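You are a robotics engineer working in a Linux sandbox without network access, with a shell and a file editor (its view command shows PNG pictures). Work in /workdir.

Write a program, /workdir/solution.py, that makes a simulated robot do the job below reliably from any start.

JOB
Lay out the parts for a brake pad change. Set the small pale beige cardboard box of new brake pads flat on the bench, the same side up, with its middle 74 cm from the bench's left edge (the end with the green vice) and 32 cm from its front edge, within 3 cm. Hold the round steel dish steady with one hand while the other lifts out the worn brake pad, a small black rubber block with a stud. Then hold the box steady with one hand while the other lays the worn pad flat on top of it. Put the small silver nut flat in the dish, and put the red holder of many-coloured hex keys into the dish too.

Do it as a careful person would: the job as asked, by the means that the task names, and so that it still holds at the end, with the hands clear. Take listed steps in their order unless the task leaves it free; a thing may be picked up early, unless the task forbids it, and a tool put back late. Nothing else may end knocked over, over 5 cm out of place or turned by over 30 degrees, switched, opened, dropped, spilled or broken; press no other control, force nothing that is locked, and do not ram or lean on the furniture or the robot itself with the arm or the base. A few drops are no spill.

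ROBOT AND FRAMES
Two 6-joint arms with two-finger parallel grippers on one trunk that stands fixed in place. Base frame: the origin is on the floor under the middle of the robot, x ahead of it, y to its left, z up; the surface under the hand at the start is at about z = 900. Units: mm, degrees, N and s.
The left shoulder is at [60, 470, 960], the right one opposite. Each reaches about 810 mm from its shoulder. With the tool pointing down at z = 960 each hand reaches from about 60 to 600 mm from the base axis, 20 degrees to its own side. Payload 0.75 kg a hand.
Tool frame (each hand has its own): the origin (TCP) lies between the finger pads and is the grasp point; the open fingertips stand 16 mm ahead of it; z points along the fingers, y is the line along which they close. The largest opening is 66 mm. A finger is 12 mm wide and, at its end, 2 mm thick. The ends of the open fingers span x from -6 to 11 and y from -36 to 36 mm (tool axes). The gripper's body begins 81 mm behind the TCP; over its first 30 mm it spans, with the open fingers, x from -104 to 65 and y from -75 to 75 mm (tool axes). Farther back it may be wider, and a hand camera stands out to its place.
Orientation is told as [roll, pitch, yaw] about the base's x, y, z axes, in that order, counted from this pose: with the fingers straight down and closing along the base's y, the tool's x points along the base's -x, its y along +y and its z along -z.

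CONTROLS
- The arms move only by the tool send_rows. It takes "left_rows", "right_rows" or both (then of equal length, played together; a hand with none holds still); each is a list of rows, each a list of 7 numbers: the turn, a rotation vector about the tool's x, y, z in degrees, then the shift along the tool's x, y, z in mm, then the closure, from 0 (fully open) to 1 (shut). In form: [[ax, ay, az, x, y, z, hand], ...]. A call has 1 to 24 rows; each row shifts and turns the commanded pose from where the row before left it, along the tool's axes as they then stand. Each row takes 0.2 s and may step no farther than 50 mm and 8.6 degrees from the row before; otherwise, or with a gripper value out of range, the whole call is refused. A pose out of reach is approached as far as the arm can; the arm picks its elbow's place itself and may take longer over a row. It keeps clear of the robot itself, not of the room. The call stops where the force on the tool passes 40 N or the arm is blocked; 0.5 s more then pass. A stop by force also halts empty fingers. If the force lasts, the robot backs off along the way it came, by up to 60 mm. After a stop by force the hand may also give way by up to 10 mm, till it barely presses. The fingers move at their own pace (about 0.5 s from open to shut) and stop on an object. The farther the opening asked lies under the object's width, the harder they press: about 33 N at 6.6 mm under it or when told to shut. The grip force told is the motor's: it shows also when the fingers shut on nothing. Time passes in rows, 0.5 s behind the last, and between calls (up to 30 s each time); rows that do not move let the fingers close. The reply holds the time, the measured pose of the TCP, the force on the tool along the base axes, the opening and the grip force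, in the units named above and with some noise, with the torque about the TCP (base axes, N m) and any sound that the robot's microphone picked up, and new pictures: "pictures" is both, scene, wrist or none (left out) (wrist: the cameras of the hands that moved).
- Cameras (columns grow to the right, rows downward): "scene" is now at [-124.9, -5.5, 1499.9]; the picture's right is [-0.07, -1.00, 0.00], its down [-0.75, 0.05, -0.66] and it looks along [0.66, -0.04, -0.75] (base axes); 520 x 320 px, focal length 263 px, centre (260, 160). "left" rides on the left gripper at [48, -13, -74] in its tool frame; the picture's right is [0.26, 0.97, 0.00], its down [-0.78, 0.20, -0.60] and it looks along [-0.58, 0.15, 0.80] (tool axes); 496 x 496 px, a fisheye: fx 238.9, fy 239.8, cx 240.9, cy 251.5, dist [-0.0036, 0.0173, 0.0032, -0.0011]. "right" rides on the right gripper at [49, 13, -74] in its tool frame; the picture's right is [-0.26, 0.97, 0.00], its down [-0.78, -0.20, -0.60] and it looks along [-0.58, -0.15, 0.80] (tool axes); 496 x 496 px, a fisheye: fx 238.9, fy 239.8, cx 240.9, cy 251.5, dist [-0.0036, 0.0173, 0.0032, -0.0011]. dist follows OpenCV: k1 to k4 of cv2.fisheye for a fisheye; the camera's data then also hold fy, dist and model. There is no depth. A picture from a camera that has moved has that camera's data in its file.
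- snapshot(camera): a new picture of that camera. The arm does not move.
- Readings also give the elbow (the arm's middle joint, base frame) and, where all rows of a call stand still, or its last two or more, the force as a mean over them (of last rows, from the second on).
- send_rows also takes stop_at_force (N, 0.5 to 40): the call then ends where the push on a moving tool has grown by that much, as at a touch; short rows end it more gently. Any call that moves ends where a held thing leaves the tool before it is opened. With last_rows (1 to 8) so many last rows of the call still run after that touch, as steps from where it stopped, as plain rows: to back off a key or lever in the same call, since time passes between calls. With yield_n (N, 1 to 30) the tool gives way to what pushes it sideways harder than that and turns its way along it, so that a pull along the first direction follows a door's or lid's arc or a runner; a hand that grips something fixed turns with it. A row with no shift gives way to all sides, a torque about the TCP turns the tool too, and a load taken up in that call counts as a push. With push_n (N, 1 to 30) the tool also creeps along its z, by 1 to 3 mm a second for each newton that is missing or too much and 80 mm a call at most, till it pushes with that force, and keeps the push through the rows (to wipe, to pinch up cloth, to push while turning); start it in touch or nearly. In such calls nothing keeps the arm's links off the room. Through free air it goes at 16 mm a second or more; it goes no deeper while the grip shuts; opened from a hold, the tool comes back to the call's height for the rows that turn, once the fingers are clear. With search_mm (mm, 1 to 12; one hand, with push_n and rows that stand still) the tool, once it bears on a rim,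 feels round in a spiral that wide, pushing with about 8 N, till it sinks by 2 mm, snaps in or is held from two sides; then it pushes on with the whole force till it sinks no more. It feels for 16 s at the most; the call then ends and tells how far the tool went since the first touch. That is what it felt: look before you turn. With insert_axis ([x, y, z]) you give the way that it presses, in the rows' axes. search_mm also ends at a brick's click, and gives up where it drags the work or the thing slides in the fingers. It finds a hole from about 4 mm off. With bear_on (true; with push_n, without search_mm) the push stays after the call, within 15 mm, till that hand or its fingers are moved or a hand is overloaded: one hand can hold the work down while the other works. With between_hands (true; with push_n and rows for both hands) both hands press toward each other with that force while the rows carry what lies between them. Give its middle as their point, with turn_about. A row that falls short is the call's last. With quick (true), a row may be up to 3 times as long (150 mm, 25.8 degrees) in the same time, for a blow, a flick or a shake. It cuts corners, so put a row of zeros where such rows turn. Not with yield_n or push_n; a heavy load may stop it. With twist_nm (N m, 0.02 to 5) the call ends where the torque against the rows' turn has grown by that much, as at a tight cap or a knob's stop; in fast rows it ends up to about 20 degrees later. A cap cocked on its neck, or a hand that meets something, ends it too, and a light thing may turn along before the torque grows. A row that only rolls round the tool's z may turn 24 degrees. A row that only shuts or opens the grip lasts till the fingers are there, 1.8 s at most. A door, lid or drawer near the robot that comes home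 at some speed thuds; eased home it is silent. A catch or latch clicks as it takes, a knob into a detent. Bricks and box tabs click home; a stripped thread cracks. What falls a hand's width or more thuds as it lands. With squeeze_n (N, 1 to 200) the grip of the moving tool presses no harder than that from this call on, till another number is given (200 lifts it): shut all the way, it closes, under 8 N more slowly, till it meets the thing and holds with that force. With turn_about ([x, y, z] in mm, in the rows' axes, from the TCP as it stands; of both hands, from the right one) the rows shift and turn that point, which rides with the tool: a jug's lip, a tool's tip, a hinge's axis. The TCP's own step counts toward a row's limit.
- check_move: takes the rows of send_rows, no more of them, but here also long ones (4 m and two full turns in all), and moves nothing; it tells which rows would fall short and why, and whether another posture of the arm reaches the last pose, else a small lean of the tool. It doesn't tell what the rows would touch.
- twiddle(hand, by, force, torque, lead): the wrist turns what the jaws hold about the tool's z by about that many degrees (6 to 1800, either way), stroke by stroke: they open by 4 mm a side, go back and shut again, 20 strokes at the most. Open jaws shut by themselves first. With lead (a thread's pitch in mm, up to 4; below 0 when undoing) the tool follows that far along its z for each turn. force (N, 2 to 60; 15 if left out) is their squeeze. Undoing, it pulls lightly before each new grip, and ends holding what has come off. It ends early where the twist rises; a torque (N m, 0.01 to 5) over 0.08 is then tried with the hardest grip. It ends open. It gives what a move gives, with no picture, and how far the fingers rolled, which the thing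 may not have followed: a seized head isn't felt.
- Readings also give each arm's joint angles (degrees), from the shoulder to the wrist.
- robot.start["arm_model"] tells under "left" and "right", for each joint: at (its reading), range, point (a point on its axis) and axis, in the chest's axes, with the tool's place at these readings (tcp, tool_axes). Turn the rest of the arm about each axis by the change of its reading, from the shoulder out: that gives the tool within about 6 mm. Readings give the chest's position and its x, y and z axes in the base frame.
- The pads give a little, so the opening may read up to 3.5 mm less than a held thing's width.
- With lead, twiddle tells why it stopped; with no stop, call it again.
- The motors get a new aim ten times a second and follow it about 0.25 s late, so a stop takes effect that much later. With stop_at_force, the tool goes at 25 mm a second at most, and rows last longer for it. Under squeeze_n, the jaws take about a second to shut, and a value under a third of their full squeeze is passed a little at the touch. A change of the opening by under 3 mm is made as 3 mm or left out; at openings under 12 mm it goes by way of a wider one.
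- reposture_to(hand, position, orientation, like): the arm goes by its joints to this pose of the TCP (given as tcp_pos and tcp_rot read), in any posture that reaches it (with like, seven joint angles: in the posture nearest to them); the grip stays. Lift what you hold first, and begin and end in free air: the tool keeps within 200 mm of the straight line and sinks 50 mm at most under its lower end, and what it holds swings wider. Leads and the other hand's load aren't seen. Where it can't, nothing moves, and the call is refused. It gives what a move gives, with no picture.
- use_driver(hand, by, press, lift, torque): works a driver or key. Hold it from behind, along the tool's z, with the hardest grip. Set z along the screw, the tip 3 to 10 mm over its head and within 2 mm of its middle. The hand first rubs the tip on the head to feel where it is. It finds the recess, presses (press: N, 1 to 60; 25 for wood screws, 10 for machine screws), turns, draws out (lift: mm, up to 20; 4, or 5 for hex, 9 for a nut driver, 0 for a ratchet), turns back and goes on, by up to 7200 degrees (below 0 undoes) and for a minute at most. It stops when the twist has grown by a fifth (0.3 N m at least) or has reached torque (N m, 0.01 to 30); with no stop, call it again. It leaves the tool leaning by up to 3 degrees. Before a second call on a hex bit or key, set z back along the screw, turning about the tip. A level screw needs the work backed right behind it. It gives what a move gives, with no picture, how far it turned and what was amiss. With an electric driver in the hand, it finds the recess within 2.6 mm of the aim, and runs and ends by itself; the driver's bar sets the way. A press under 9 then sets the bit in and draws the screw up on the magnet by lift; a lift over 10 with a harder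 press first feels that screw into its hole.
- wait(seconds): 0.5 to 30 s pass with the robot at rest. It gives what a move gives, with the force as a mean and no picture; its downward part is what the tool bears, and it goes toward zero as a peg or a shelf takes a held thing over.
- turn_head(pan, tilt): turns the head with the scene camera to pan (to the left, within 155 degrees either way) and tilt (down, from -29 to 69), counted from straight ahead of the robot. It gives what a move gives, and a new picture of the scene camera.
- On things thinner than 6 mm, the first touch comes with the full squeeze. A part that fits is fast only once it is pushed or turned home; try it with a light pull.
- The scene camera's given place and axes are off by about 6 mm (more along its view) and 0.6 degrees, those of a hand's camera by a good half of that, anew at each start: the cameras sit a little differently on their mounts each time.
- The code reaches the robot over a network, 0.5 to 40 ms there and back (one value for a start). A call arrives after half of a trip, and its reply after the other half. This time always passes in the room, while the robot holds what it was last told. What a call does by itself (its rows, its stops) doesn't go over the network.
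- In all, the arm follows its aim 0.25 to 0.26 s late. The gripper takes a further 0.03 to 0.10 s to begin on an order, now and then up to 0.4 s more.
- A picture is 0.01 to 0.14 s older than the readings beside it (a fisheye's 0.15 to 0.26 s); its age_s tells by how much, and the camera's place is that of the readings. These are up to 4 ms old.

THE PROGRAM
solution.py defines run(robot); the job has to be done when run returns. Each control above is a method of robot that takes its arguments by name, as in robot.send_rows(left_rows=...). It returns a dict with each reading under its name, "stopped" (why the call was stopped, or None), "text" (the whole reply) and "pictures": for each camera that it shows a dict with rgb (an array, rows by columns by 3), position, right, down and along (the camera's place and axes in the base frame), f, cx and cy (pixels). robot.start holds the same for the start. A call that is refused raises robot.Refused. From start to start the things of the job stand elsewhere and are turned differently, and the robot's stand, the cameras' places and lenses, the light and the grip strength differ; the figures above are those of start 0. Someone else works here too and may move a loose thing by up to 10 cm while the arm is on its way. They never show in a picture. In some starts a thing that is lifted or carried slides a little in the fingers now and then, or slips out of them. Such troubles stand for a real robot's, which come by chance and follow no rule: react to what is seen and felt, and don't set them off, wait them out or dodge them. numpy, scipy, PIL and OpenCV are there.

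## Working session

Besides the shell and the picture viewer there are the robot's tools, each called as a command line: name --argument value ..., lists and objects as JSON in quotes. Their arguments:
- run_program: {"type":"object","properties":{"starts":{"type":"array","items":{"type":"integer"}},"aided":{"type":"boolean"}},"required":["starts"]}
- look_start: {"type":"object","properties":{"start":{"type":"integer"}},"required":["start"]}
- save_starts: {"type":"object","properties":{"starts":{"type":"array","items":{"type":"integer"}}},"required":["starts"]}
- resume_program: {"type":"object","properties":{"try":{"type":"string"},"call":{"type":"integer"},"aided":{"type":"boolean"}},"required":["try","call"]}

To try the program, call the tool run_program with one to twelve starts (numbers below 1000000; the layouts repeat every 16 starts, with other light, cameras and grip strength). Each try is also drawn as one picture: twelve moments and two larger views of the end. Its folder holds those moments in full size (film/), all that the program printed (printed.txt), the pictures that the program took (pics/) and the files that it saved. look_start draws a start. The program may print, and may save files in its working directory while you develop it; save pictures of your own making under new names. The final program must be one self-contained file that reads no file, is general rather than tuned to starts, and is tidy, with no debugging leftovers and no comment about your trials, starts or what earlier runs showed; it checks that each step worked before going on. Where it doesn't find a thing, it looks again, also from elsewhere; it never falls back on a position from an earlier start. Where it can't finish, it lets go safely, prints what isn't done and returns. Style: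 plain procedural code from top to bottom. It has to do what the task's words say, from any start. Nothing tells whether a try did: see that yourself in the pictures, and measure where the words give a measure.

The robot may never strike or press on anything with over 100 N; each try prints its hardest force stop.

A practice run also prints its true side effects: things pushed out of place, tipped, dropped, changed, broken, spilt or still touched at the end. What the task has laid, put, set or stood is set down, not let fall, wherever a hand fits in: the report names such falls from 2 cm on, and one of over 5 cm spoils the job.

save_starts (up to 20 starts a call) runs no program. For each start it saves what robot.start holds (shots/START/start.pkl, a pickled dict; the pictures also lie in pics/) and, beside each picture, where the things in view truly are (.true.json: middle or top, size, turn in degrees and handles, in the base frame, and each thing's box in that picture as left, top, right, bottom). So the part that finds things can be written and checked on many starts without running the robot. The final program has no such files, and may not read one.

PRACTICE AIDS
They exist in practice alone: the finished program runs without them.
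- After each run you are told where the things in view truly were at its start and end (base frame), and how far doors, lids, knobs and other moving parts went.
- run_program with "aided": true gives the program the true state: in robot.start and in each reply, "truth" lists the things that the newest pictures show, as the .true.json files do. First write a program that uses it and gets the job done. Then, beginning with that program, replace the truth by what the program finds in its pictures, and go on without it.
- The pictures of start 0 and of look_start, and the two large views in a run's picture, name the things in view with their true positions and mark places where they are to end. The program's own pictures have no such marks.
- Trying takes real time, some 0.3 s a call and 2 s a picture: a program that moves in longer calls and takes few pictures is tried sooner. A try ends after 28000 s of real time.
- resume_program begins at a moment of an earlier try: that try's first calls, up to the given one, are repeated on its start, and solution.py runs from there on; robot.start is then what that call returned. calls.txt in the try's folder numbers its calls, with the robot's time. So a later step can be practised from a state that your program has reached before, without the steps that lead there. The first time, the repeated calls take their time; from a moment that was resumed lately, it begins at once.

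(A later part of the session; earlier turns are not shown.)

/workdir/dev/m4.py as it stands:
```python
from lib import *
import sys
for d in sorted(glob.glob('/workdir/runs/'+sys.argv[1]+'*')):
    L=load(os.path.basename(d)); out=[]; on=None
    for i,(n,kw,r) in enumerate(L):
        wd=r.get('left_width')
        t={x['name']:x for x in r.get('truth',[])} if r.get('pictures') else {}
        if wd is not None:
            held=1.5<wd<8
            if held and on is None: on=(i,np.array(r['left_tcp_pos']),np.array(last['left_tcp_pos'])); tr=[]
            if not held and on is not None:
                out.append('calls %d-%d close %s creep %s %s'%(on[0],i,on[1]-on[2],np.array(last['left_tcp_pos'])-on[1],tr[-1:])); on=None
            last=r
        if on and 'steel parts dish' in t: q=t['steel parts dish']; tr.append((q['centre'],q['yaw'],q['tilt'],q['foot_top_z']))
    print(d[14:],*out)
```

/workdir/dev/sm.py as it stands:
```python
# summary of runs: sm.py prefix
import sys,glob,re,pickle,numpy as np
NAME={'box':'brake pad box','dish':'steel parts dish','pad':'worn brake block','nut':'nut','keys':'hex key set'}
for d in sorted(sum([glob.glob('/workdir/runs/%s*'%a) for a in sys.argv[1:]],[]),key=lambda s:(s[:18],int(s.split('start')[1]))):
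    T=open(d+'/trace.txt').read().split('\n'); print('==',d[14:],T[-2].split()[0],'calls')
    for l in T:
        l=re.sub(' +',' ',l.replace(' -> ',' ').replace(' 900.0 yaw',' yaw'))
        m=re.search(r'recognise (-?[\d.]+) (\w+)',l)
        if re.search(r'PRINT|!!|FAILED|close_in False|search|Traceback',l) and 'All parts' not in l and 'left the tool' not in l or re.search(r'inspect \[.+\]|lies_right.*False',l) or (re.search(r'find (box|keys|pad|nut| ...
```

run_program --starts '[60,54,59,55,64,65,66,67,68,69,72,78]' --aided true

```text
start 60: the program ran to its end; ended at 433 s after 215 calls; force stops 0; side effects: none; picture: runs/019_start60/film.png
truly, at the start (base frame, mm): brake pad box middle [424.0, 170.0, 916.0], turned -90.0 degrees; service bench top top [680.0, -100.0, 900.0], turned -90.0 degrees; steel parts dish middle [420.0, -20.0, 921.0], turned -90.0 degrees; worn brake block middle [430.0, -20.0, 919.0], turned -90.0 degrees; nut middle [487.0, 228.0, 904.0], turned 117.0 degrees; hex key set middle [502.0, -175.0, 914.0], turned -116.0 degrees; small sprocket middle [580.0, 430.0, 901.0], turned -90.0 degrees
truly, at the end (base frame, mm): brake pad box middle [554.0, 55.0, 916.0], turned -81.0 degrees; service bench top top [680.0, -100.0, 900.0], turned -90.0 degrees; steel parts dish middle [414.0, -13.0, 921.0], turned -84.0 degrees; worn brake block middle [566.0, 40.0, 937.0], turned -115.0 degrees; nut middle [438.0, -44.0, 918.0], turned 95.0 degrees; hex key set middle [420.0, -13.0, 928.0], turned -166.0 degrees; sponge middle [350.0, -500.0, 916.0]; bolt middle [350.0, -600.0, 909.0], turned -90.0 degrees; inflator chuck middle [577.0, -385.0, 911.0], turned 90.0 degrees; small sprocket middle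 [580.0, 430.0, 901.0], turned -90.0 degrees; axle nut spanner middle [573.0, -514.0, 903.0], turned -28.0 degrees; gauge zero key middle [675.0, -427.0, 1087.0], slid to -0.0 (shut 0.0, open 2.0); large sprocket middle [600.0, 540.0, 901.0], turned -90.0 degrees; inflator hose middle [655.0, -285.0, 907.0]; bearing block middle [690.0, 540.0, 928.0], turned -90.0 degrees; chain guard plate middle [570.0, -741.0, 906.0], turned -90.0 degrees
truly, parts that move: gauge zero key slides from 0 (shut) to 2 (open) mm: -0 at the start, -0 to -0 on the way, -0 at the end; vice jaw slides from 0 (shut) to 70 (open) mm: 44 at the start, 44 to 44 on the way, 44 at the end; vice handle turns from 0 (shut) to 6300 (open) degrees: 3960 at the start, 3960 to 3960 on the way, 3960 at the end; cleaner time dial turns from -50 (shut) to 50 (open) degrees: -50 at the start, -50 to -50 on the way, -50 at the end; cleaner lid turns from 0 (shut) to 100 (open) degrees: -0 at the start, -0 to -0 on the way, -0 at the end; cleaner start key slides from 0 (shut) to 2 (open) mm: -0 at the start, -0 to -0 on the way, -0 at the end; inflator plus key slides from 0 (shut) to 2 (open) mm: -0 at the start, -0 to -0 on the way, -0 at the end; inflator start key slides from 0 (shut) to 2 (open) mm: -0 at the start, -0 to -0 on the way, -0 at the end
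The keys slipped out of the right hand.
All parts are laid out.

start 54: the program ran to its end; ended at 391 s after 198 calls; force stops 0; side effects: none; picture: runs/019_start54/film.png
truly, at the start (base frame, mm): brake pad box middle [414.0, 165.0, 916.0], turned -90.0 degrees; service bench top top [680.0, -100.0, 900.0], turned -90.0 degrees; steel parts dish middle [420.0, -20.0, 921.0], turned -90.0 degrees; worn brake block middle [430.0, -20.0, 919.0], turned -90.0 degrees; nut middle [311.0, 150.0, 904.0], turned 141.0 degrees; hex key set middle [495.0, -208.0, 914.0], turned -16.0 degrees; small sprocket middle [580.0, 430.0, 901.0], turned -90.0 degrees; sponge middle [350.0, -500.0, 916.0]
truly, at the end (base frame, mm): brake pad box middle [558.0, 48.0, 916.0], turned -79.0 degrees; service bench top top [680.0, -100.0, 900.0], turned -90.0 degrees; steel parts dish middle [418.0, -5.0, 921.0], turned -90.0 degrees; worn brake block middle [571.0, 34.0, 937.0], turned -115.0 degrees; nut middle [437.0, -40.0, 918.0], turned 121.0 degrees; hex key set middle [419.0, -5.0, 928.0], turned 60.0 degrees; sponge middle [350.0, -500.0, 916.0]; bolt middle [350.0, -600.0, 909.0], turned -90.0 degrees; inflator chuck middle [577.0, -385.0, 911.0], turned 90.0 degrees; small sprocket middle [580.0, 430.0, 901.0], turned -90.0 degrees; axle nut spanner middle [573.0, -514.0, 903.0], turned -28.0 degrees; gauge zero key middle [675.0, -427.0, 1087.0], slid to -0.0 (shut 0.0, open 2.0); large sprocket middle [600.0, 540.0, 901.0], turned -90.0 degrees; inflator hose middle [655.0, -285.0, 907.0]; bearing block middle [690.0, 540.0, 928.0], turned -90.0 degrees; chain guard plate middle [570.0, -741.0, 906.0], turned -90.0 degrees
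truly, parts that move: gauge zero key slides from 0 (shut) to 2 (open) mm: -0 at the start, -0 to -0 on the way, -0 at the end; vice jaw slides from 0 (shut) to 70 (open) mm: 44 at the start, 44 to 44 on the way, 44 at the end; cleaner time dial turns from -50 (shut) to 50 (open) degrees: -50 at the start, -50 to -50 on the way, -50 at the end; cleaner start key slides from 0 (shut) to 2 (open) mm: -0 at the start, -0 to -0 on the way, -0 at the end; inflator start key slides from 0 (shut) to 2 (open) mm: -0 at the start, -0 to -0 on the way, -0 at the end; inflator plus key slides from 0 (shut) to 2 (open) mm: -0 at the start, -0 to -0 on the way, -0 at the end; inflator minus key slides from 0 (shut) to 2 (open) mm: -0 at the start, -0 to -0 on the way, -0 at the end; spare drill battery release button slides from 0 (shut) to 3 (open) mm: -0 at the start, -0 to -0 on the way, -0 at the end
The keys slipped out of the right hand.
All parts are laid out.

start 59: the program ran to its end; ended at 422 s after 214 calls; force stops 0; side effects: none; picture: runs/019_start59/film.png
truly, at the start (base frame, mm): brake pad box middle [486.0, 216.0, 916.0], turned -90.0 degrees; service bench top top [680.0, -100.0, 900.0], turned -90.0 degrees; steel parts dish middle [420.0, -20.0, 921.0], turned -90.0 degrees; worn brake block middle [430.0, -20.0, 919.0], turned -90.0 degrees; nut middle [340.0, 190.0, 904.0], turned 170.0 degrees; hex key set middle [510.0, -130.0, 914.0], turned 0.0 degrees; small sprocket middle [580.0, 430.0, 901.0], turned -90.0 degrees
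truly, at the end (base frame, mm): brake pad box middle [553.0, 57.0, 916.0], turned -79.0 degrees; service bench top top [680.0, -100.0, 900.0], turned -90.0 degrees; steel parts dish middle [422.0, -27.0, 921.0], turned -85.0 degrees; worn brake block middle [567.0, 37.0, 937.0], turned -127.0 degrees; nut middle [444.0, -63.0, 918.0], turned 179.0 degrees; hex key set middle [416.0, -27.0, 932.0], turned 44.0 degrees; sponge middle [350.0, -500.0, 916.0]; bolt middle [350.0, -600.0, 909.0], turned -90.0 degrees; inflator chuck middle [577.0, -386.0, 911.0], turned 90.0 degrees; small sprocket middle [580.0, 430.0, 901.0], turned -90.0 degrees; axle nut spanner middle [573.0, -514.0, 903.0], turned -28.0 degrees; gauge zero key middle [675.0, -427.0, 1087.0], slid to -0.0 (shut 0.0, open 2.0); large sprocket middle [600.0, 540.0, 901.0], turned -90.0 degrees; inflator hose middle [655.0, -285.0, 907.0]; bearing block middle [690.0, 540.0, 928.0], turned -90.0 degrees; chain guard plate middle [570.0, -741.0, 906.0], turned -90.0 degrees
truly, parts that move: gauge zero key slides from 0 (shut) to 2 (open) mm: -0 at the start, -0 to -0 on the way, -0 at the end; vice jaw slides from 0 (shut) to 70 (open) mm: 44 at the start, 44 to 44 on the way, 44 at the end; vice handle turns from 0 (shut) to 6300 (open) degrees: 3960 at the start, 3960 to 3960 on the way, 3960 at the end; cleaner time dial turns from -50 (shut) to 50 (open) degrees: -50 at the start, -50 to -50 on the way, -50 at the end; cleaner lid turns from 0 (shut) to 100 (open) degrees: -0 at the start, -0 to -0 on the way, -0 at the end; cleaner start key slides from 0 (shut) to 2 (open) mm: -0 at the start, -0 to -0 on the way, -0 at the end; inflator minus key slides from 0 (shut) to 2 (open) mm: -0 at the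 start, -0 to -0 on the way, -0 at the end; inflator start key slides from 0 (shut) to 2 (open) mm: -0 at the start, -0 to -0 on the way, -0 at the end
The keys slipped out of the right hand.
All parts are laid out.

start 55: the program ran to its end; ended at 343 s after 173 calls; force stops 0; side effects: none; picture: runs/019_start55/film.png
truly, at the start (base frame, mm): brake pad box middle [418.0, 176.0, 916.0], turned -90.0 degrees; service bench top top [680.0, -100.0, 900.0], turned -90.0 degrees; steel parts dish middle [420.0, -20.0, 921.0], turned -90.0 degrees; worn brake block middle [430.0, -20.0, 919.0], turned -90.0 degrees; nut middle [368.0, 80.0, 904.0], turned 116.0 degrees; hex key set middle [511.0, -218.0, 914.0], turned 58.0 degrees
truly, at the end (base frame, mm): brake pad box middle [553.0, 60.0, 916.0], turned -86.0 degrees; service bench top top [680.0, -100.0, 900.0], turned -90.0 degrees; steel parts dish middle [420.0, -19.0, 921.0], turned -89.0 degrees; worn brake block middle [563.0, 39.0, 937.0], turned -120.0 degrees; nut middle [442.0, -54.0, 918.0], turned 119.0 degrees; hex key set middle [420.0, -18.0, 928.0], turned 10.0 degrees; sponge middle [350.0, -500.0, 916.0]; bolt middle [350.0, -600.0, 909.0], turned -90.0 degrees; inflator chuck middle [577.0, -385.0, 911.0], turned 90.0 degrees; small sprocket middle [580.0, 430.0, 901.0], turned -90.0 degrees; axle nut spanner middle [573.0, -514.0, 903.0], turned -28.0 degrees; gauge zero key middle [675.0, -427.0, 1087.0], slid to -0.0 (shut 0.0, open 2.0); large sprocket middle [600.0, 540.0, 901.0], turned -90.0 degrees; inflator hose middle [655.0, -285.0, 907.0]; bearing block middle [690.0, 540.0, 928.0], turned -90.0 degrees; chain guard plate middle [570.0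, -741.0, 906.0], turned -90.0 degrees
truly, parts that move: gauge zero key slides from 0 (shut) to 2 (open) mm: -0 at the start, -0 to -0 on the way, -0 at the end; vice jaw slides from 0 (shut) to 70 (open) mm: 44 at the start, 44 to 44 on the way, 44 at the end; vice handle turns from 0 (shut) to 6300 (open) degrees: 3960 at the start, 3960 to 3960 on the way, 3960 at the end; cleaner time dial turns from -50 (shut) to 50 (open) degrees: -50 at the start, -50 to -50 on the way, -50 at the end; cleaner lid turns from 0 (shut) to 100 (open) degrees: -0 at the start, -0 to -0 on the way, -0 at the end; cleaner start key slides from 0 (shut) to 2 (open) mm: -0 at the start, -0 to -0 on the way, -0 at the end; inflator start key slides from 0 (shut) to 2 (open) mm: -0 at the start, -0 to -0 on the way, -0 at the end; inflator plus key slides from 0 (shut) to 2 (open) mm: -0 at the start, -0 to -0 on the way, -0 at the end
All parts are laid out.

start 64: the program ran to its end; ended at 360 s after 173 calls; force stops 0; side effects: none; picture: runs/019_start64/film.png
truly, at the start (base frame, mm): brake pad box middle [390.0, 223.0, 916.0], turned -90.0 degrees; service bench top top [680.0, -100.0, 900.0], turned -90.0 degrees; steel parts dish middle [420.0, -20.0, 921.0], turned -90.0 degrees; worn brake block middle [430.0, -20.0, 919.0], turned -90.0 degrees; nut middle [504.0, 166.0, 904.0], turned 13.0 degrees; hex key set middle [502.0, -220.0, 914.0], turned 78.0 degrees; small sprocket middle [580.0, 430.0, 901.0], turned -90.0 degrees
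truly, at the end (base frame, mm): brake pad box middle [553.0, 57.0, 916.0], turned -80.0 degrees; service bench top top [680.0, -100.0, 900.0], turned -90.0 degrees; steel parts dish middle [420.0, -18.0, 921.0], turned -90.0 degrees; worn brake block middle [566.0, 36.0, 937.0], turned -120.0 degrees; nut middle [442.0, -56.0, 918.0], turned 1.0 degrees; hex key set middle [419.0, -17.0, 928.0], turned -1.0 degrees; sponge middle [350.0, -500.0, 916.0]; bolt middle [350.0, -600.0, 909.0], turned -90.0 degrees; inflator chuck middle [577.0, -385.0, 911.0], turned 90.0 degrees; axle nut spanner middle [573.0, -514.0, 903.0], turned -28.0 degrees; small sprocket middle [580.0, 430.0, 901.0], turned -90.0 degrees; gauge zero key middle [675.0, -427.0, 1087.0], slid to -0.0 (shut 0.0, open 2.0); large sprocket middle [600.0, 540.0, 901.0], turned -90.0 degrees; inflator hose middle [655.0, -285.0, 907.0]; bearing block middle [690.0, 540.0, 928.0], turned -90.0 degrees; chain guard plate middle [570.0, -741.0, 906.0], turned -90.0 degrees
truly, parts that move: gauge zero key slides from 0 (shut) to 2 (open) mm: -0 at the start, -0 to -0 on the way, -0 at the end; vice jaw slides from 0 (shut) to 70 (open) mm: 44 at the start, 44 to 44 on the way, 44 at the end; cleaner start key slides from 0 (shut) to 2 (open) mm: -0 at the start, -0 to -0 on the way, -0 at the end; cleaner time dial turns from -50 (shut) to 50 (open) degrees: -50 at the start, -50 to -50 on the way, -50 at the end; inflator start key slides from 0 (shut) to 2 (open) mm: -0 at the start, -0 to -0 on the way, -0 at the end; inflator plus key slides from 0 (shut) to 2 (open) mm: -0 at the start, -0 to -0 on the way, -0 at the end; inflator minus key slides from 0 (shut) to 2 (open) mm: -0 at the start, -0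 to -0 on the way, -0 at the end; spare drill battery release button slides from 0 (shut) to 3 (open) mm: -0 at the start, -0 to -0 on the way, -0 at the end
All parts are laid out.

start 65: the program ran to its end; ended at 345 s after 168 calls; force stops 0; side effects: none; picture: runs/019_start65/film.png
truly, at the start (base frame, mm): brake pad box middle [407.0, 255.0, 916.0], turned -90.0 degrees; service bench top top [680.0, -100.0, 900.0], turned -90.0 degrees; steel parts dish middle [420.0, -20.0, 921.0], turned -90.0 degrees; worn brake block middle [430.0, -20.0, 919.0], turned -90.0 degrees; nut middle [279.0, 145.0, 904.0], turned 128.0 degrees; hex key set middle [496.0, -186.0, 914.0], turned 106.0 degrees; small sprocket middle [580.0, 430.0, 901.0], turned -90.0 degrees; sponge middle [350.0, -500.0, 916.0]
truly, at the end (base frame, mm): brake pad box middle [558.0, 60.0, 916.0], turned -81.0 degrees; service bench top top [680.0, -100.0, 900.0], turned -90.0 degrees; steel parts dish middle [419.0, -21.0, 921.0], turned -91.0 degrees; worn brake block middle [569.0, 42.0, 937.0], turned -111.0 degrees; nut middle [440.0, -58.0, 918.0], turned 119.0 degrees; hex key set middle [418.0, -21.0, 928.0], turned 9.0 degrees; sponge middle [350.0, -500.0, 916.0]; bolt middle [350.0, -600.0, 909.0], turned -90.0 degrees; inflator chuck middle [577.0, -386.0, 911.0], turned 90.0 degrees; small sprocket middle [580.0, 430.0, 901.0], turned -90.0 degrees; axle nut spanner middle [573.0, -514.0, 903.0], turned -28.0 degrees; gauge zero key middle [675.0, -427.0, 1087.0], slid to -0.0 (shut 0.0, open 2.0); large sprocket middle [600.0, 540.0, 901.0], turned -90.0 degrees; inflator hose middle [655.0, -285.0, 907.0]; bearing block middle [690.0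, 540.0, 928.0], turned -90.0 degrees
truly, parts that move: gauge zero key slides from 0 (shut) to 2 (open) mm: -0 at the start, -0 to -0 on the way, -0 at the end; vice jaw slides from 0 (shut) to 70 (open) mm: 44 at the start, 44 to 44 on the way, 44 at the end; cleaner time dial turns from -50 (shut) to 50 (open) degrees: -50 at the start, -50 to -50 on the way, -50 at the end; cleaner start key slides from 0 (shut) to 2 (open) mm: -0 at the start, -0 to -0 on the way, -0 at the end; inflator start key slides from 0 (shut) to 2 (open) mm: -0 at the start, -0 to -0 on the way, -0 at the end; inflator plus key slides from 0 (shut) to 2 (open) mm: -0 at the start, -0 to -0 on the way, -0 at the end; inflator minus key slides from 0 (shut) to 2 (open) mm: -0 at the start, -0 to -0 on the way, -0 at the end; spare drill battery release button slides from 0 (shut) to 3 (open) mm: -0 at the start, -0 to -0 on the way, -0 at the end
All parts are laid out.

start 66: the program ran to its end; ended at 342 s after 169 calls; force stops 0; side effects: none; picture: runs/019_start66/film.png
truly, at the start (base frame, mm): brake pad box middle [416.0, 183.0, 916.0], turned -90.0 degrees; service bench top top [680.0, -100.0, 900.0], turned -90.0 degrees; steel parts dish middle [420.0, -20.0, 921.0], turned -90.0 degrees; worn brake block middle [430.0, -20.0, 919.0], turned -90.0 degrees; nut middle [318.0, 112.0, 904.0], turned -26.0 degrees; hex key set middle [502.0, -174.0, 914.0], turned 36.0 degrees; small sprocket middle [580.0, 430.0, 901.0], turned -90.0 degrees
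truly, at the end (base frame, mm): brake pad box middle [557.0, 57.0, 916.0], turned -79.0 degrees; service bench top top [680.0, -100.0, 900.0], turned -90.0 degrees; steel parts dish middle [419.0, -20.0, 921.0], turned -91.0 degrees; worn brake block middle [572.0, 41.0, 937.0], turned -111.0 degrees; nut middle [438.0, -57.0, 918.0], turned -23.0 degrees; hex key set middle [417.0, -20.0, 928.0], turned 9.0 degrees; sponge middle [350.0, -500.0, 916.0]; bolt middle [350.0, -600.0, 909.0], turned -90.0 degrees; inflator chuck middle [577.0, -385.0, 911.0], turned 90.0 degrees; axle nut spanner middle [573.0, -514.0, 903.0], turned -28.0 degrees; small sprocket middle [580.0, 430.0, 901.0], turned -90.0 degrees; gauge zero key middle [675.0, -427.0, 1087.0], slid to -0.0 (shut 0.0, open 2.0); large sprocket middle [600.0, 540.0, 901.0], turned -90.0 degrees; inflator hose middle [655.0, -285.0, 907.0]; bearing block middle [690.0, 540.0, 928.0], turned -90.0 degrees; chain guard plate middle [570.0, -741.0, 906.0], turned -90.0 degrees
truly, parts that move: gauge zero key slides from 0 (shut) to 2 (open) mm: -0 at the start, -0 to -0 on the way, -0 at the end; vice jaw slides from 0 (shut) to 70 (open) mm: 44 at the start, 44 to 44 on the way, 44 at the end; vice handle turns from 0 (shut) to 6300 (open) degrees: 3960 at the start, 3960 to 3960 on the way, 3960 at the end; cleaner start key slides from 0 (shut) to 2 (open) mm: -0 at the start, -0 to -0 on the way, -0 at the end; cleaner time dial turns from -50 (shut) to 50 (open) degrees: -50 at the start, -50 to -50 on the way, -50 at the end; cleaner lid turns from 0 (shut) to 100 (open) degrees: -0 at the start, -0 to -0 on the way, -0 at the end; inflator start key slides from 0 (shut) to 2 (open) mm: -0 at the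 start, -0 to -0 on the way, -0 at the end; inflator plus key slides from 0 (shut) to 2 (open) mm: -0 at the start, -0 to -0 on the way, -0 at the end
All parts are laid out.

start 67: the program ran to its end; ended at 375 s after 191 calls; force stops 0; side effects: none; picture: runs/019_start67/film.png
truly, at the start (base frame, mm): brake pad box middle [433.0, 306.0, 916.0], turned -90.0 degrees; service bench top top [680.0, -100.0, 900.0], turned -90.0 degrees; steel parts dish middle [420.0, -20.0, 921.0], turned -90.0 degrees; worn brake block middle [430.0, -20.0, 919.0], turned -90.0 degrees; nut middle [294.0, 96.0, 904.0], turned 53.0 degrees; hex key set middle [510.0, -130.0, 914.0], turned 0.0 degrees
truly, at the end (base frame, mm): brake pad box middle [551.0, 65.0, 916.0], turned -89.0 degrees; service bench top top [680.0, -100.0, 900.0], turned -90.0 degrees; steel parts dish middle [417.0, -19.0, 921.0], turned -92.0 degrees; worn brake block middle [562.0, 44.0, 937.0], turned -125.0 degrees; nut middle [444.0, -57.0, 918.0], turned 61.0 degrees; hex key set middle [415.0, -16.0, 928.0], turned 59.0 degrees; sponge middle [350.0, -500.0, 916.0]; bolt middle [350.0, -600.0, 909.0], turned -90.0 degrees; inflator chuck middle [577.0, -386.0, 911.0], turned 90.0 degrees; small sprocket middle [580.0, 430.0, 901.0], turned -90.0 degrees; axle nut spanner middle [573.0, -514.0, 903.0], turned -28.0 degrees; gauge zero key middle [675.0, -427.0, 1087.0], slid to -0.0 (shut 0.0, open 2.0); large sprocket middle [600.0, 540.0, 901.0], turned -90.0 degrees; inflator hose middle [655.0, -285.0, 907.0]; bearing block middle [690.0, 540.0, 928.0], turned -90.0 degrees; chain guard plate middle [570.0, -741.0, 906.0], turned -90.0 degrees
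truly, parts that move: vice jaw slides from 0 (shut) to 70 (open) mm: 44 at the start, 44 to 44 on the way, 44 at the end; cleaner time dial turns from -50 (shut) to 50 (open) degrees: -50 at the start, -50 to -50 on the way, -50 at the end; cleaner lid turns from 0 (shut) to 100 (open) degrees: -0 at the start, -0 to -0 on the way, -0 at the end; cleaner start key slides from 0 (shut) to 2 (open) mm: -0 at the start, -0 to -0 on the way, -0 at the end; gauge zero key slides from 0 (shut) to 2 (open) mm: -0 at the start, -0 to -0 on the way, -0 at the end; inflator start key slides from 0 (shut) to 2 (open) mm: -0 at the start, -0 to -0 on the way, -0 at the end; inflator plus key slides from 0 (shut) to 2 (open) mm: -0 at the start, -0 to -0 on the way, -0 at the end; inflator minus key slides from 0 (shut) to 2 (open) mm: -0 at the start, -0 to -0 on the way, -0 at the end
All parts are laid out.

start 68: the program ran to its end; ended at 399 s after 199 calls; force stops 1, the hardest at 40 N; side effects: none; picture: runs/019_start68/film.png
truly, at the start (base frame, mm): brake pad box middle [486.0, 219.0, 916.0], turned -90.0 degrees; service bench top top [680.0, -100.0, 900.0], turned -90.0 degrees; steel parts dish middle [420.0, -20.0, 921.0], turned -90.0 degrees; worn brake block middle [430.0, -20.0, 919.0], turned -90.0 degrees; nut middle [312.0, 210.0, 904.0], turned 53.0 degrees; hex key set middle [510.0, -174.0, 914.0], turned -65.0 degrees; large sprocket middle [600.0, 540.0, 901.0], turned -90.0 degrees
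truly, at the end (base frame, mm): brake pad box middle [556.0, 53.0, 916.0], turned -79.0 degrees; service bench top top [680.0, -100.0, 900.0], turned -90.0 degrees; steel parts dish middle [423.0, -22.0, 921.0], turned -89.0 degrees; worn brake block middle [569.0, 37.0, 937.0], turned -121.0 degrees; nut middle [438.0, -55.0, 918.0], turned 59.0 degrees; hex key set middle [420.0, -20.0, 928.0], turned -175.0 degrees; sponge middle [350.0, -500.0, 916.0]; bolt middle [350.0, -600.0, 909.0], turned -90.0 degrees; inflator chuck middle [577.0, -385.0, 911.0], turned 90.0 degrees; small sprocket middle [580.0, 430.0, 901.0], turned -90.0 degrees; axle nut spanner middle [573.0, -514.0, 903.0], turned -28.0 degrees; gauge zero key middle [675.0, -427.0, 1087.0], slid to -0.0 (shut 0.0, open 2.0); large sprocket middle [600.0, 540.0, 901.0], turned -90.0 degrees; inflator hose middle [655.0, -285.0, 907.0]; bearing block middle [690.0, 540.0, 928.0], turned -90.0 degrees; chain guard plate middle [570.0, -741.0, 906.0], turned -90.0 degrees
truly, parts that move: gauge zero key slides from 0 (shut) to 2 (open) mm: -0 at the start, -0 to -0 on the way, -0 at the end; vice jaw slides from 0 (shut) to 70 (open) mm: 44 at the start, 44 to 44 on the way, 44 at the end; cleaner start key slides from 0 (shut) to 2 (open) mm: -0 at the start, -0 to -0 on the way, -0 at the end; cleaner time dial turns from -50 (shut) to 50 (open) degrees: -50 at the start, -50 to -50 on the way, -50 at the end; inflator start key slides from 0 (shut) to 2 (open) mm: -0 at the start, -0 to -0 on the way, -0 at the end; inflator plus key slides from 0 (shut) to 2 (open) mm: -0 at the start, -0 to -0 on the way, -0 at the end; inflator minus key slides from 0 (shut) to 2 (open) mm: -0 at the start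, -0 to -0 on the way, -0 at the end; spare drill battery release button slides from 0 (shut) to 3 (open) mm: -0 at the start, -0 to -0 on the way, -0 at the end
All parts are laid out.

start 69: the program ran to its end; ended at 336 s after 168 calls; force stops 0; side effects: none; picture: runs/019_start69/film.png
truly, at the start (base frame, mm): brake pad box middle [470.0, 136.0, 916.0], turned -90.0 degrees; service bench top top [680.0, -100.0, 900.0], turned -90.0 degrees; steel parts dish middle [420.0, -20.0, 921.0], turned -90.0 degrees; worn brake block middle [430.0, -20.0, 919.0], turned -90.0 degrees; nut middle [274.0, 102.0, 904.0], turned 11.0 degrees; hex key set middle [496.0, -220.0, 914.0], turned -78.0 degrees; large sprocket middle [600.0, 540.0, 901.0], turned -90.0 degrees
truly, at the end (base frame, mm): brake pad box middle [555.0, 53.0, 916.0], turned -79.0 degrees; service bench top top [680.0, -100.0, 900.0], turned -90.0 degrees; steel parts dish middle [420.0, -20.0, 921.0], turned -90.0 degrees; worn brake block middle [571.0, 34.0, 937.0], turned -120.0 degrees; nut middle [442.0, -53.0, 918.0], turned 1.0 degrees; hex key set middle [423.0, -19.0, 928.0], turned -169.0 degrees; sponge middle [350.0, -500.0, 916.0]; bolt middle [350.0, -600.0, 909.0], turned -90.0 degrees; inflator chuck middle [577.0, -386.0, 911.0], turned 90.0 degrees; axle nut spanner middle [573.0, -514.0, 903.0], turned -28.0 degrees; small sprocket middle [580.0, 430.0, 901.0], turned -90.0 degrees; gauge zero key middle [675.0, -427.0, 1087.0], slid to -0.0 (shut 0.0, open 2.0); large sprocket middle [600.0, 540.0, 901.0], turned -90.0 degrees; inflator hose middle [655.0, -285.0, 907.0]; bearing block middle [690.0, 540.0, 928.0], turned -90.0 degrees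; chain guard plate middle [570.0, -741.0, 906.0], turned -90.0 degrees
truly, parts that move: gauge zero key slides from 0 (shut) to 2 (open) mm: -0 at the start, -0 to -0 on the way, -0 at the end; vice jaw slides from 0 (shut) to 70 (open) mm: 44 at the start, 44 to 44 on the way, 44 at the end; vice handle turns from 0 (shut) to 6300 (open) degrees: 3960 at the start, 3960 to 3960 on the way, 3960 at the end; cleaner time dial turns from -50 (shut) to 50 (open) degrees: -50 at the start, -50 to -50 on the way, -50 at the end; cleaner lid turns from 0 (shut) to 100 (open) degrees: -0 at the start, -0 to -0 on the way, -0 at the end; cleaner start key slides from 0 (shut) to 2 (open) mm: -0 at the start, -0 to -0 on the way, -0 at the end; inflator start key slides from 0 (shut) to 2 (open) mm: -0 at the start, -0 to -0 on the way, -0 at the end; inflator plus key slides from 0 (shut) to 2 (open) mm: -0 at the start, -0 to -0 on the way, -0 at the end
All parts are laid out.

start 72: the program ran to its end; ended at 353 s after 176 calls; force stops 2, the hardest at 40 N; side effects: none; picture: runs/019_start72/film.png
truly, at the start (base frame, mm): brake pad box middle [482.0, 218.0, 916.0], turned -90.0 degrees; service bench top top [680.0, -200.0, 900.0], turned -90.0 degrees; steel parts dish middle [420.0, -120.0, 921.0], turned -90.0 degrees; worn brake block middle [430.0, -120.0, 919.0], turned -90.0 degrees; nut middle [382.0, 19.0, 904.0], turned 32.0 degrees; hex key set middle [543.0, -199.0, 914.0], turned -99.0 degrees; small sprocket middle [580.0, 330.0, 901.0], turned -90.0 degrees
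truly, at the end (base frame, mm): brake pad box middle [558.0, -42.0, 916.0], turned -57.0 degrees; service bench top top [680.0, -200.0, 900.0], turned -90.0 degrees; steel parts dish middle [415.0, -120.0, 921.0], turned -92.0 degrees; worn brake block middle [577.0, -57.0, 937.0], turned -106.0 degrees; nut middle [397.0, -86.0, 918.0], turned 121.0 degrees; hex key set middle [419.0, -123.0, 928.0], turned -135.0 degrees; sponge middle [350.0, -600.0, 916.0]; bolt middle [350.0, -700.0, 909.0], turned -90.0 degrees; inflator chuck middle [577.0, -486.0, 911.0], turned 90.0 degrees; small sprocket middle [580.0, 330.0, 901.0], turned -90.0 degrees; large sprocket middle [600.0, 440.0, 901.0], turned -90.0 degrees; axle nut spanner middle [573.0, -614.0, 903.0], turned -28.0 degrees; gauge zero key middle [675.0, -527.0, 1087.0], slid to -0.0 (shut 0.0, open 2.0); inflator hose middle [655.0, -385.0, 907.0]; bearing block middle [690.0, 440.0, 928.0], turned -90.0 degrees
truly, parts that move: vice jaw slides from 0 (shut) to 70 (open) mm: 44 at the start, 44 to 44 on the way, 44 at the end; gauge zero key slides from 0 (shut) to 2 (open) mm: -0 at the start, -0 to -0 on the way, -0 at the end; vice handle turns from 0 (shut) to 6300 (open) degrees: 3960 at the start, 3960 to 3960 on the way, 3960 at the end; cleaner start key slides from 0 (shut) to 2 (open) mm: -0 at the start, -0 to -0 on the way, -0 at the end; cleaner time dial turns from -50 (shut) to 50 (open) degrees: -50 at the start, -50 to -50 on the way, -50 at the end; cleaner lid turns from 0 (shut) to 100 (open) degrees: -0 at the start, -0 to -0 on the way, -0 at the end; inflator minus key slides from 0 (shut) to 2 (open) mm: -0 at the start, -0 to -0 on the way, -0 at the end; inflator start key slides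 from 0 (shut) to 2 (open) mm: -0 at the start, -0 to -0 on the way, -0 at the end
All parts are laid out.

start 78: the program ran to its end; ended at 325 s after 158 calls; force stops 0; side effects: none; picture: runs/019_start78/film.png
truly, at the start (base frame, mm): brake pad box middle [480.0, 192.0, 916.0], turned -90.0 degrees; service bench top top [680.0, -50.0, 900.0], turned -90.0 degrees; steel parts dish middle [420.0, 30.0, 921.0], turned -90.0 degrees; worn brake block middle [430.0, 30.0, 919.0], turned -90.0 degrees; nut middle [429.0, 144.0, 904.0], turned -39.0 degrees; hex key set middle [510.0, -80.0, 914.0], turned 0.0 degrees; sponge middle [350.0, -450.0, 916.0]; inflator chuck middle [577.0, -336.0, 911.0], turned 90.0 degrees
truly, at the end (base frame, mm): brake pad box middle [555.0, 105.0, 916.0], turned -89.0 degrees; service bench top top [680.0, -50.0, 900.0], turned -90.0 degrees; steel parts dish middle [420.0, 30.0, 921.0], turned -91.0 degrees; worn brake block middle [567.0, 75.0, 937.0], turned -125.0 degrees; nut middle [439.0, -7.0, 918.0], turned -41.0 degrees; hex key set middle [418.0, 28.0, 928.0], turned 55.0 degrees; sponge middle [350.0, -450.0, 916.0]; bolt middle [350.0, -550.0, 909.0], turned -90.0 degrees; axle nut spanner middle [573.0, -464.0, 903.0], turned -28.0 degrees; inflator chuck middle [577.0, -336.0, 911.0], turned 90.0 degrees; small sprocket middle [580.0, 480.0, 901.0], turned -90.0 degrees; gauge zero key middle [675.0, -377.0, 1087.0], slid to -0.0 (shut 0.0, open 2.0); large sprocket middle [600.0, 590.0, 901.0], turned -90.0 degrees; chain guard plate middle [570.0, -691.0, 906.0], turned -90.0 degrees; inflator hose middle [655.0, -235.0, 907.0]
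truly, parts that move: gauge zero key slides from 0 (shut) to 2 (open) mm: -0 at the start, -0 to -0 on the way, -0 at the end; vice jaw slides from 0 (shut) to 70 (open) mm: 44 at the start, 44 to 44 on the way, 44 at the end; cleaner time dial turns from -50 (shut) to 50 (open) degrees: -50 at the start, -50 to -50 on the way, -50 at the end; cleaner start key slides from 0 (shut) to 2 (open) mm: -0 at the start, -0 to -0 on the way, -0 at the end; inflator start key slides from 0 (shut) to 2 (open) mm: -0 at the start, -0 to -0 on the way, -0 at the end; inflator plus key slides from 0 (shut) to 2 (open) mm: -0 at the start, -0 to -0 on the way, -0 at the end; inflator minus key slides from 0 (shut) to 2 (open) mm: -0 at the start, -0 to -0 on the way, -0 at the end; spare drill battery release button slides from 0 (shut) to 3 (open) mm: -0 at the start, -0 to -0 on the way, -0 at the end
All parts are laid out.
```

```bash
cd /workdir/dev; python3 sm.py 019 | cut -c1-150 | grep -v -E 'find (nut .* None|keys .* 914)'; python3 m4.py 019 | cut -c1-130
```

```text
== 019_start54 198 calls
    149 PRINT injected drop at [443.6 -71.6 970.7]
    152 PRINT The keys slipped out of the right hand.
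    157 find keys [93. 48. 30.] keys 438.5 -123.0 yaw 5.8 | true [440.0, -128.0] yaw 6.0 tilt 0 z [900.0, 928.0] (4s)
    157 lies_right ('keys', False) 
    157 lies_right ('keys', False) 
== 019_start55 173 calls
    40 PRINT injected drop at [468.9 128. 933.9]
    51 settle FAILED 6 calls miss [ 0. -1.9 7.2] stretch 565 
== 019_start59 214 calls
    65 find pad [91. 91. 90.] pad 392.3 -20.6 914.0 yaw 91.6 | true [400.0, -20.0] yaw -89.0 tilt 0 z [914.0, 924.0] 
    65 close_in False 
    83 close_in False 
    107 close_in False 
    200 PRINT injected drop at [435. -40. 968.5]
    203 PRINT The keys slipped out of the right hand.
== 019_start60 215 calls
    30 find box [60. 31. 20.] box 418.3 167.2 yaw 91.4 | true [424.0, 170.0] yaw -90.0 tilt 0 z [900.0, 932.0] 
    120 search nut
    123 find nut [97. 66. 60.] nut 435.9 305.3 yaw 0.0 | true [439.0, 307.0] yaw 120.0 tilt 0 z [900.0, 908.0] 
    123 close_in False (6s)
    171 PRINT injected drop at [459.8 -95. 967.8]
    174 PRINT The keys slipped out of the right hand.
    179 find keys [69. 43. 27.] keys 466.9 -102.8 yaw 42.6 | true [471.0, -105.0] yaw -137.0 tilt 0 z [900.0, 928.0] (5s)
    179 lies_right ('keys', False) 
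    179 lies_right ('keys', False) 
== 019_start64 173 calls
== 019_start65 168 calls
== 019_start66 169 calls
== 019_start67 191 calls
    56 lies_right ('box', False) 
    56 lies_right ('box', False) 
== 019_start68 199 calls
    128 !! STOP send_rows stopped in row 1 (left hand): the force on the tool passed its limit at 40 N (the readings are from af
== 019_start69 168 calls
== 019_start72 176 calls
    53 !! STOP send_rows stopped in row 21 (left hand): the force on the tool passed its limit at 40 N (the readings are from af
    54 !! STOP send_rows stopped in row 3 (left hand): the force on the tool passed its limit at 40 N (the readings are from aft
== 019_start78 158 calls
019_start54 calls 60-79 close [0.3 0.3 0.2] creep [0.4 0.1 0.1] [([421.0, -20.0, 921.0], -90.0, 0, [900.0, 942.0])]
019_start55 calls 67-82 close [ 0.7 -0.2  0.7] creep [-0.1  0.4  0.3] [([420.0, -20.0, 921.0], -90.0, 0, [900.0, 942.0])]
019_start59 calls 61-69 close [ 0.4 -0.3  0.2] creep [-0.3  0.2  0. ] [([420.0, -20.0, 921.0], -90.0, 0, [900.0, 942.0])] calls 10
019_start60 calls 65-83 close [-0.4 -0.7  0.5] creep [0.1 0.1 0.3] [([421.0, -19.0, 922.0], -89.0, 1, [899.0, 944.0])]
019_start64 calls 63-80 close [ 0.   0.5 -0.4] creep [ 0.2 -0.3  1.3] [([420.0, -18.0, 922.0], -90.0, 1, [899.0, 944.0])]
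019_start65 calls 62-79 close [ 1.4 -0.2 -0.1] creep [-0.9  0.4  0.2] [([419.0, -21.0, 921.0], -92.0, 0, [900.0, 942.0])]
019_start66 calls 60-78 close [ 0.3 -0.4  0.5] creep [0.5 0.2 0. ] [([418.0, -20.0, 921.0], -91.0, 0, [900.0, 942.0])]
019_start67 calls 88-103 close [0. 0. 0.] creep [-0.9 -0.2  0.6] [([418.0, -19.0, 922.0], -91.0, 2, [899.0, 945.0])]
019_start68 calls 66-85 close [0.5 0.2 0.4] creep [ 1.   0.  -0.3] [([421.0, -22.0, 921.0], -90.0, 1, [899.0, 943.0])]
019_start69 calls 64-80 close [ 0.8 -0.1  0.4] creep [-0.2 -0.5  1.3] [([421.0, -19.0, 922.0], -89.0, 1, [899.0, 944.0])]
019_start72 calls 66-87 close [ 1.2 -0.9  2.2] creep [-0.6  0.4  0.7] [([417.0, -120.0, 921.0], -93.0, 0, [900.0, 943.0])]
019_start78 calls 60-73 close [ 0.  -0.1  0.2] creep [1.  1.  0.3] [([420.0, 30.0, 921.0], -90.0, 0, [900.0, 942.0])]
```

```bash
cd /workdir/dev; wc -l parts/*.py; cat build.sh; cat parts/10_head.py parts/20_geom.py
```

```text
   96 parts/10_head.py
   81 parts/20_geom.py
  142 parts/30_motion.py
  265 parts/40_vision.py
  256 parts/50_find.py
  231 parts/60_plan.py
  363 parts/70_steps.py
 1434 total
cd /workdir/dev; if [ "$1" = final ]; then cat parts/*.py > ../solution.py; elif [ "$1" = faults ]; then cat parts/*.py logwrap.py faults.py > ../solution.py; else cat parts/*.py logwrap.py > ../solution.py; fi; python3 -m py_compile ../solution.py && wc -l ../solution.py
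"""Lay out the parts for a brake pad change.

The bench's grain is mapped first. Every picture of a hand camera is matched
against that map, which tells where the hand truly is, and shapes of known size
are fitted to the pictures to tell where the parts are.

Units are mm and degrees, poses are 4 x 4 matrices in the base frame, and `w`
holds all that is known about the robot and the bench.
"""
import contextlib
import functools
import itertools
import math
from types import SimpleNamespace

import cv2
import numpy as np
from scipy.ndimage import map_coordinates
from scipy.optimize import least_squares, minimize
from scipy.spatial import ConvexHull, cKDTree
from scipy.spatial.transform import Rotation

STEPS = {"box": "setting the box in its place", "pad": "laying the worn pad on the box",
         "nut": "putting the nut in the dish", "keys": "putting the hex keys in the dish"}
KINDS = ("dish", "box", "keys", "pad", "nut")
BASE_FOR = {"pad": "box", "nut": "dish", "keys": "dish"}

GOAL_FROM_LEFT, GOAL_FROM_FRONT = 740.0, 302.0
BENCH_Z = 900.0
MAP_CORNER, MAP_SHAPE, MAP_STEP = np.array([150.0, -690.0]), (420, 1120), 1.5
# The part of the bench that is mostly bare, and how far back the parts may lie.
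BENCH_MIDDLE, OPEN_BENCH, WORK_DEPTH = np.array([450.0, 0.0]), np.array([180.0, 600.0]), 690.0
NO_COLOURS = np.zeros((0, 3))

# Length, width and height of the things.
SIZE = {"box": (110.0, 50.0, 32.0), "dish": (149.0, 149.0, 42.0), "pad": (50.5, 11.0, 10.0),
        "nut": (17.0, 17.0, 8.0), "hole": (8.4, 8.4, 8.0), "keys": (105.0, 36.0, 28.0),
        "tipped keys": (105.0, 26.0, 36.0)}
ROUND, LOW = ("dish", "nut", "hole"), ("pad", "nut")
DISH_FLOOR, DISH_FLOOR_RADIUS = 14.0, 60.0
# The levels above the bench on which each may lie, and how well its silhouette has to stand out.
LEVELS = {"box": [0], "dish": [0], "pad": [14, 0, 32], "nut": [0, 14], "keys": [0, 14]}
BASE_AT = {14: "dish", 32: "box"}
EDGE_TINTS = (0.2, 0.06, 0.1)
LEAST_LIKENESS = {"box": 0.55, "dish": 0.76, "pad": 0.7, "nut": 0.75, "keys": 0.45}
SURE_LIKENESS = {"box": 0.65, "dish": 0.76, "pad": 0.75, "nut": 0.6, "keys": 0.6}

# How each is taken: the fingertips' height above its underside, the squeeze (N), and the openings,
# the tilts of the hand and the distances from its middle that will do.
GRIP = {"box": (11.0, 20, (66,), range(15, 55, 5), (0, 10, 20, 42)),
        "pad": (0.5, 200, (30, 22), range(2, 45, 3), (14, -22)),
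        "nut": (0.3, 200, (36, 28), range(0, 45, 10), (0,)),
        "keys": (9.0, 200, (58,), range(0, 40, 5), (0, 8))}
HELD_WIDTH = {"dish": (1.5, 8), "box": (45, 54), "pad": (6, 15), "nut": (12, 21), "keys": (21, 40)}

RELEASE_GAP, CARRY_HEIGHT, CARRY_GAP, TRAVEL_Z = 16.0, 18.0, 15.0, 1005.0

# Fingertip places, azimuths and tilts from which the hands survey the bench and search it.
SURVEY = {"left": [((400, 620, 1110), 0, 0), ((410, 380, 1100), 0, 0), ((380, 180, 1100), -20, 0),
                   ((400, 100, 1100), -45, 25)],
          "right": [((410, -380, 1100), 0, 0), ((380, -180, 1100), 20, 0), ((400, -100, 1100), 45, 25)]}
SEARCH_POSTS = [(x, y, 35, tilt) for x, y, tilt in ((330, 40, 15), (330, 190, 0), (330, 340, 0), (450, 60, 30),
                                                    (470, 190, 15), (470, 340, 0))]

# The arms and their grippers.
SHOULDER = {"left": np.array([60.0, 470.0, 960.0]), "right": np.array([60.0, -470.0, 960.0])}
SIDE = {"left": 1, "right": -1}
UPPER_ARM, FOREARM, WRIST_TO_TCP = 305.8, 300.0, 199.7
FULL_OPENING = 66.0
TIP = np.array([3.4, 0.0, 16.0])
# Corners of one finger, counted from its gripping face, and the edges of its tip when fully open.
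FINGER = np.array([(x, y, z) for xs, ys, z in (((-1, 8), (0, 4.6), 16), ((-28, 32), (0, 30), -45))
                   for x in xs for y in ys])
FINGERTIP_EDGES = np.array([[(7.9, 37.6, 16), (12.7, 46.1, -6)], [(-1.1, 33, 16), (7.9, 33, 16)],
                            [(-9.1, 35.1, -6), (-1.1, 33, 16)]])
# The x, y and z ranges of the gripper's carriage, rail, body, two cameras and wrist.
GRIPPER_BLOCKS = [((-22, 22), (-45, 45), (-72, -50)), ((-25, 25), (-76, 76), (-97, -72)),
                  ((-60, 25), (-24, 24), (-135, -97)), ((40, 65), (-23, 23), (-95, -70)),
                  ((-112, -60), (-22, 22), (-135, -98)), ((-33, 33), (-33, 33), (-230, -135))]
EASY_STRETCH, LONGEST_STRETCH = 560.0, 596.0
# How far each joint trails its command when driven up (1) and down (-1), and the shoulder's share per 100 mm of reach.
LAG = {1: np.array([0.2, 1.5, 0.3, 0.1, 0.1, 0.1]), -1: np.array([-0.2, -0.5, -0.5, -0.1, -0.4, -0.1])}
LAG_BY_REACH = {1: 0.48, -1: 0.14}
LEAST_MOVE = np.array([0.08, 0.2, 0.15, 0.3, 0.2, 0.3])


class Trouble(Exception):
    """A step did not work out; the text says why."""


class Slip(Trouble):
    """The load has left the fingers."""

    def __init__(self, hand):
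        super().__init__(f"The {hand.load.kind} slipped out of the {hand.name} hand.")
        self.hand = hand


# ---------------------------------------------------------------- poses

def pose(axes, place):
    T = np.eye(4)
    T[:3, :3], T[:3, 3] = axes, place
    return T


def turn(order, *angles):
    return Rotation.from_euler(order, angles[0] if len(angles) == 1 else angles, degrees=True).as_matrix()


def apply(T, points):
    return np.asarray(points, float) @ T[:3, :3].T + T[:3, 3]


def shifted(T, by):
    return pose(T[:3, :3], T[:3, 3] + by)


def raised(T, by):
    return shifted(T, [0, 0, by])


def wrap(angle, period=360.0):
    return (angle + period / 2) % period - period / 2


def heading(angle):
    return np.array([math.cos(math.radians(angle)), math.sin(math.radians(angle)), 0.0])


def bearing(start, end):
    return math.degrees(math.atan2(end[1] - start[1], end[0] - start[0]))


def apart(a, b):
    return math.hypot(a[0] - b[0], a[1] - b[1])


def angle_between(A, B):
    return math.degrees(Rotation.from_matrix(A[:3, :3].T @ B[:3, :3]).magnitude())


def between(A, B, step, turn_step):
    """Poses on the straight way from A (left out) to B."""
    spin = Rotation.from_matrix(A[:3, :3].T @ B[:3, :3]).as_rotvec()
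    way = B[:3, 3] - A[:3, 3]
    n = max(1, math.ceil(np.linalg.norm(way) / step), math.ceil(angle_between(A, B) / turn_step))
    return [pose(A[:3, :3] @ Rotation.from_rotvec(spin * k / n).as_matrix(), A[:3, 3] + way * k / n)
            for k in range(1, n + 1)]


def hand_pose(tip, azimuth=0.0, tilt=0.0, roll=0.0):
    """The tool with its fingertips at `tip`, tilted from straight down toward `azimuth`."""
    axes = turn("ZY", azimuth, -tilt) @ np.diag([-1.0, 1.0, -1.0]) @ turn("z", roll)
    return pose(axes, np.asarray(tip, float) - axes @ TIP)


def stretch(name, T):
    """Distance from the shoulder to the wrist."""
    return np.linalg.norm(T[:3, 3] - WRIST_TO_TCP * T[:3, 2] - SHOULDER[name])


def joints(name, T):
    """Base, shoulder, elbow and the three wrist angles that give the pose T."""
    x, y, z = T[:3, 3] - WRIST_TO_TCP * T[:3, 2] - SHOULDER[name]
    far = min(math.hypot(x, y, z), UPPER_ARM + FOREARM - 3)
    base, rise = math.degrees(math.atan2(y, x)), math.degrees(math.atan2(z, math.hypot(x, y)))
    upper = rise + math.degrees(math.acos((UPPER_ARM**2 + far**2 - FOREARM**2) / (2 * UPPER_ARM * far)))
    lower = rise - math.degrees(math.acos((FOREARM**2 + far**2 - UPPER_ARM**2) / (2 * FOREARM * far)))
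    wrist = Rotation.from_matrix(turn("ZY", base, 90 - lower).T @ T[:3, :3]).as_euler("ZYZ", degrees=True)
    return np.array([base, upper, upper - lower, *wrist])


def from_joints(name, q):
    upper, lower = turn("ZY", q[0], 90 - q[1]), turn("ZY", q[0], 90 - q[1] + q[2])
    axes = lower @ turn("ZYZ", *q[3:])
    return pose(axes, SHOULDER[name] + UPPER_ARM * upper[:, 2] + FOREARM * lower[:, 2] + WRIST_TO_TCP * axes[:, 2])
```

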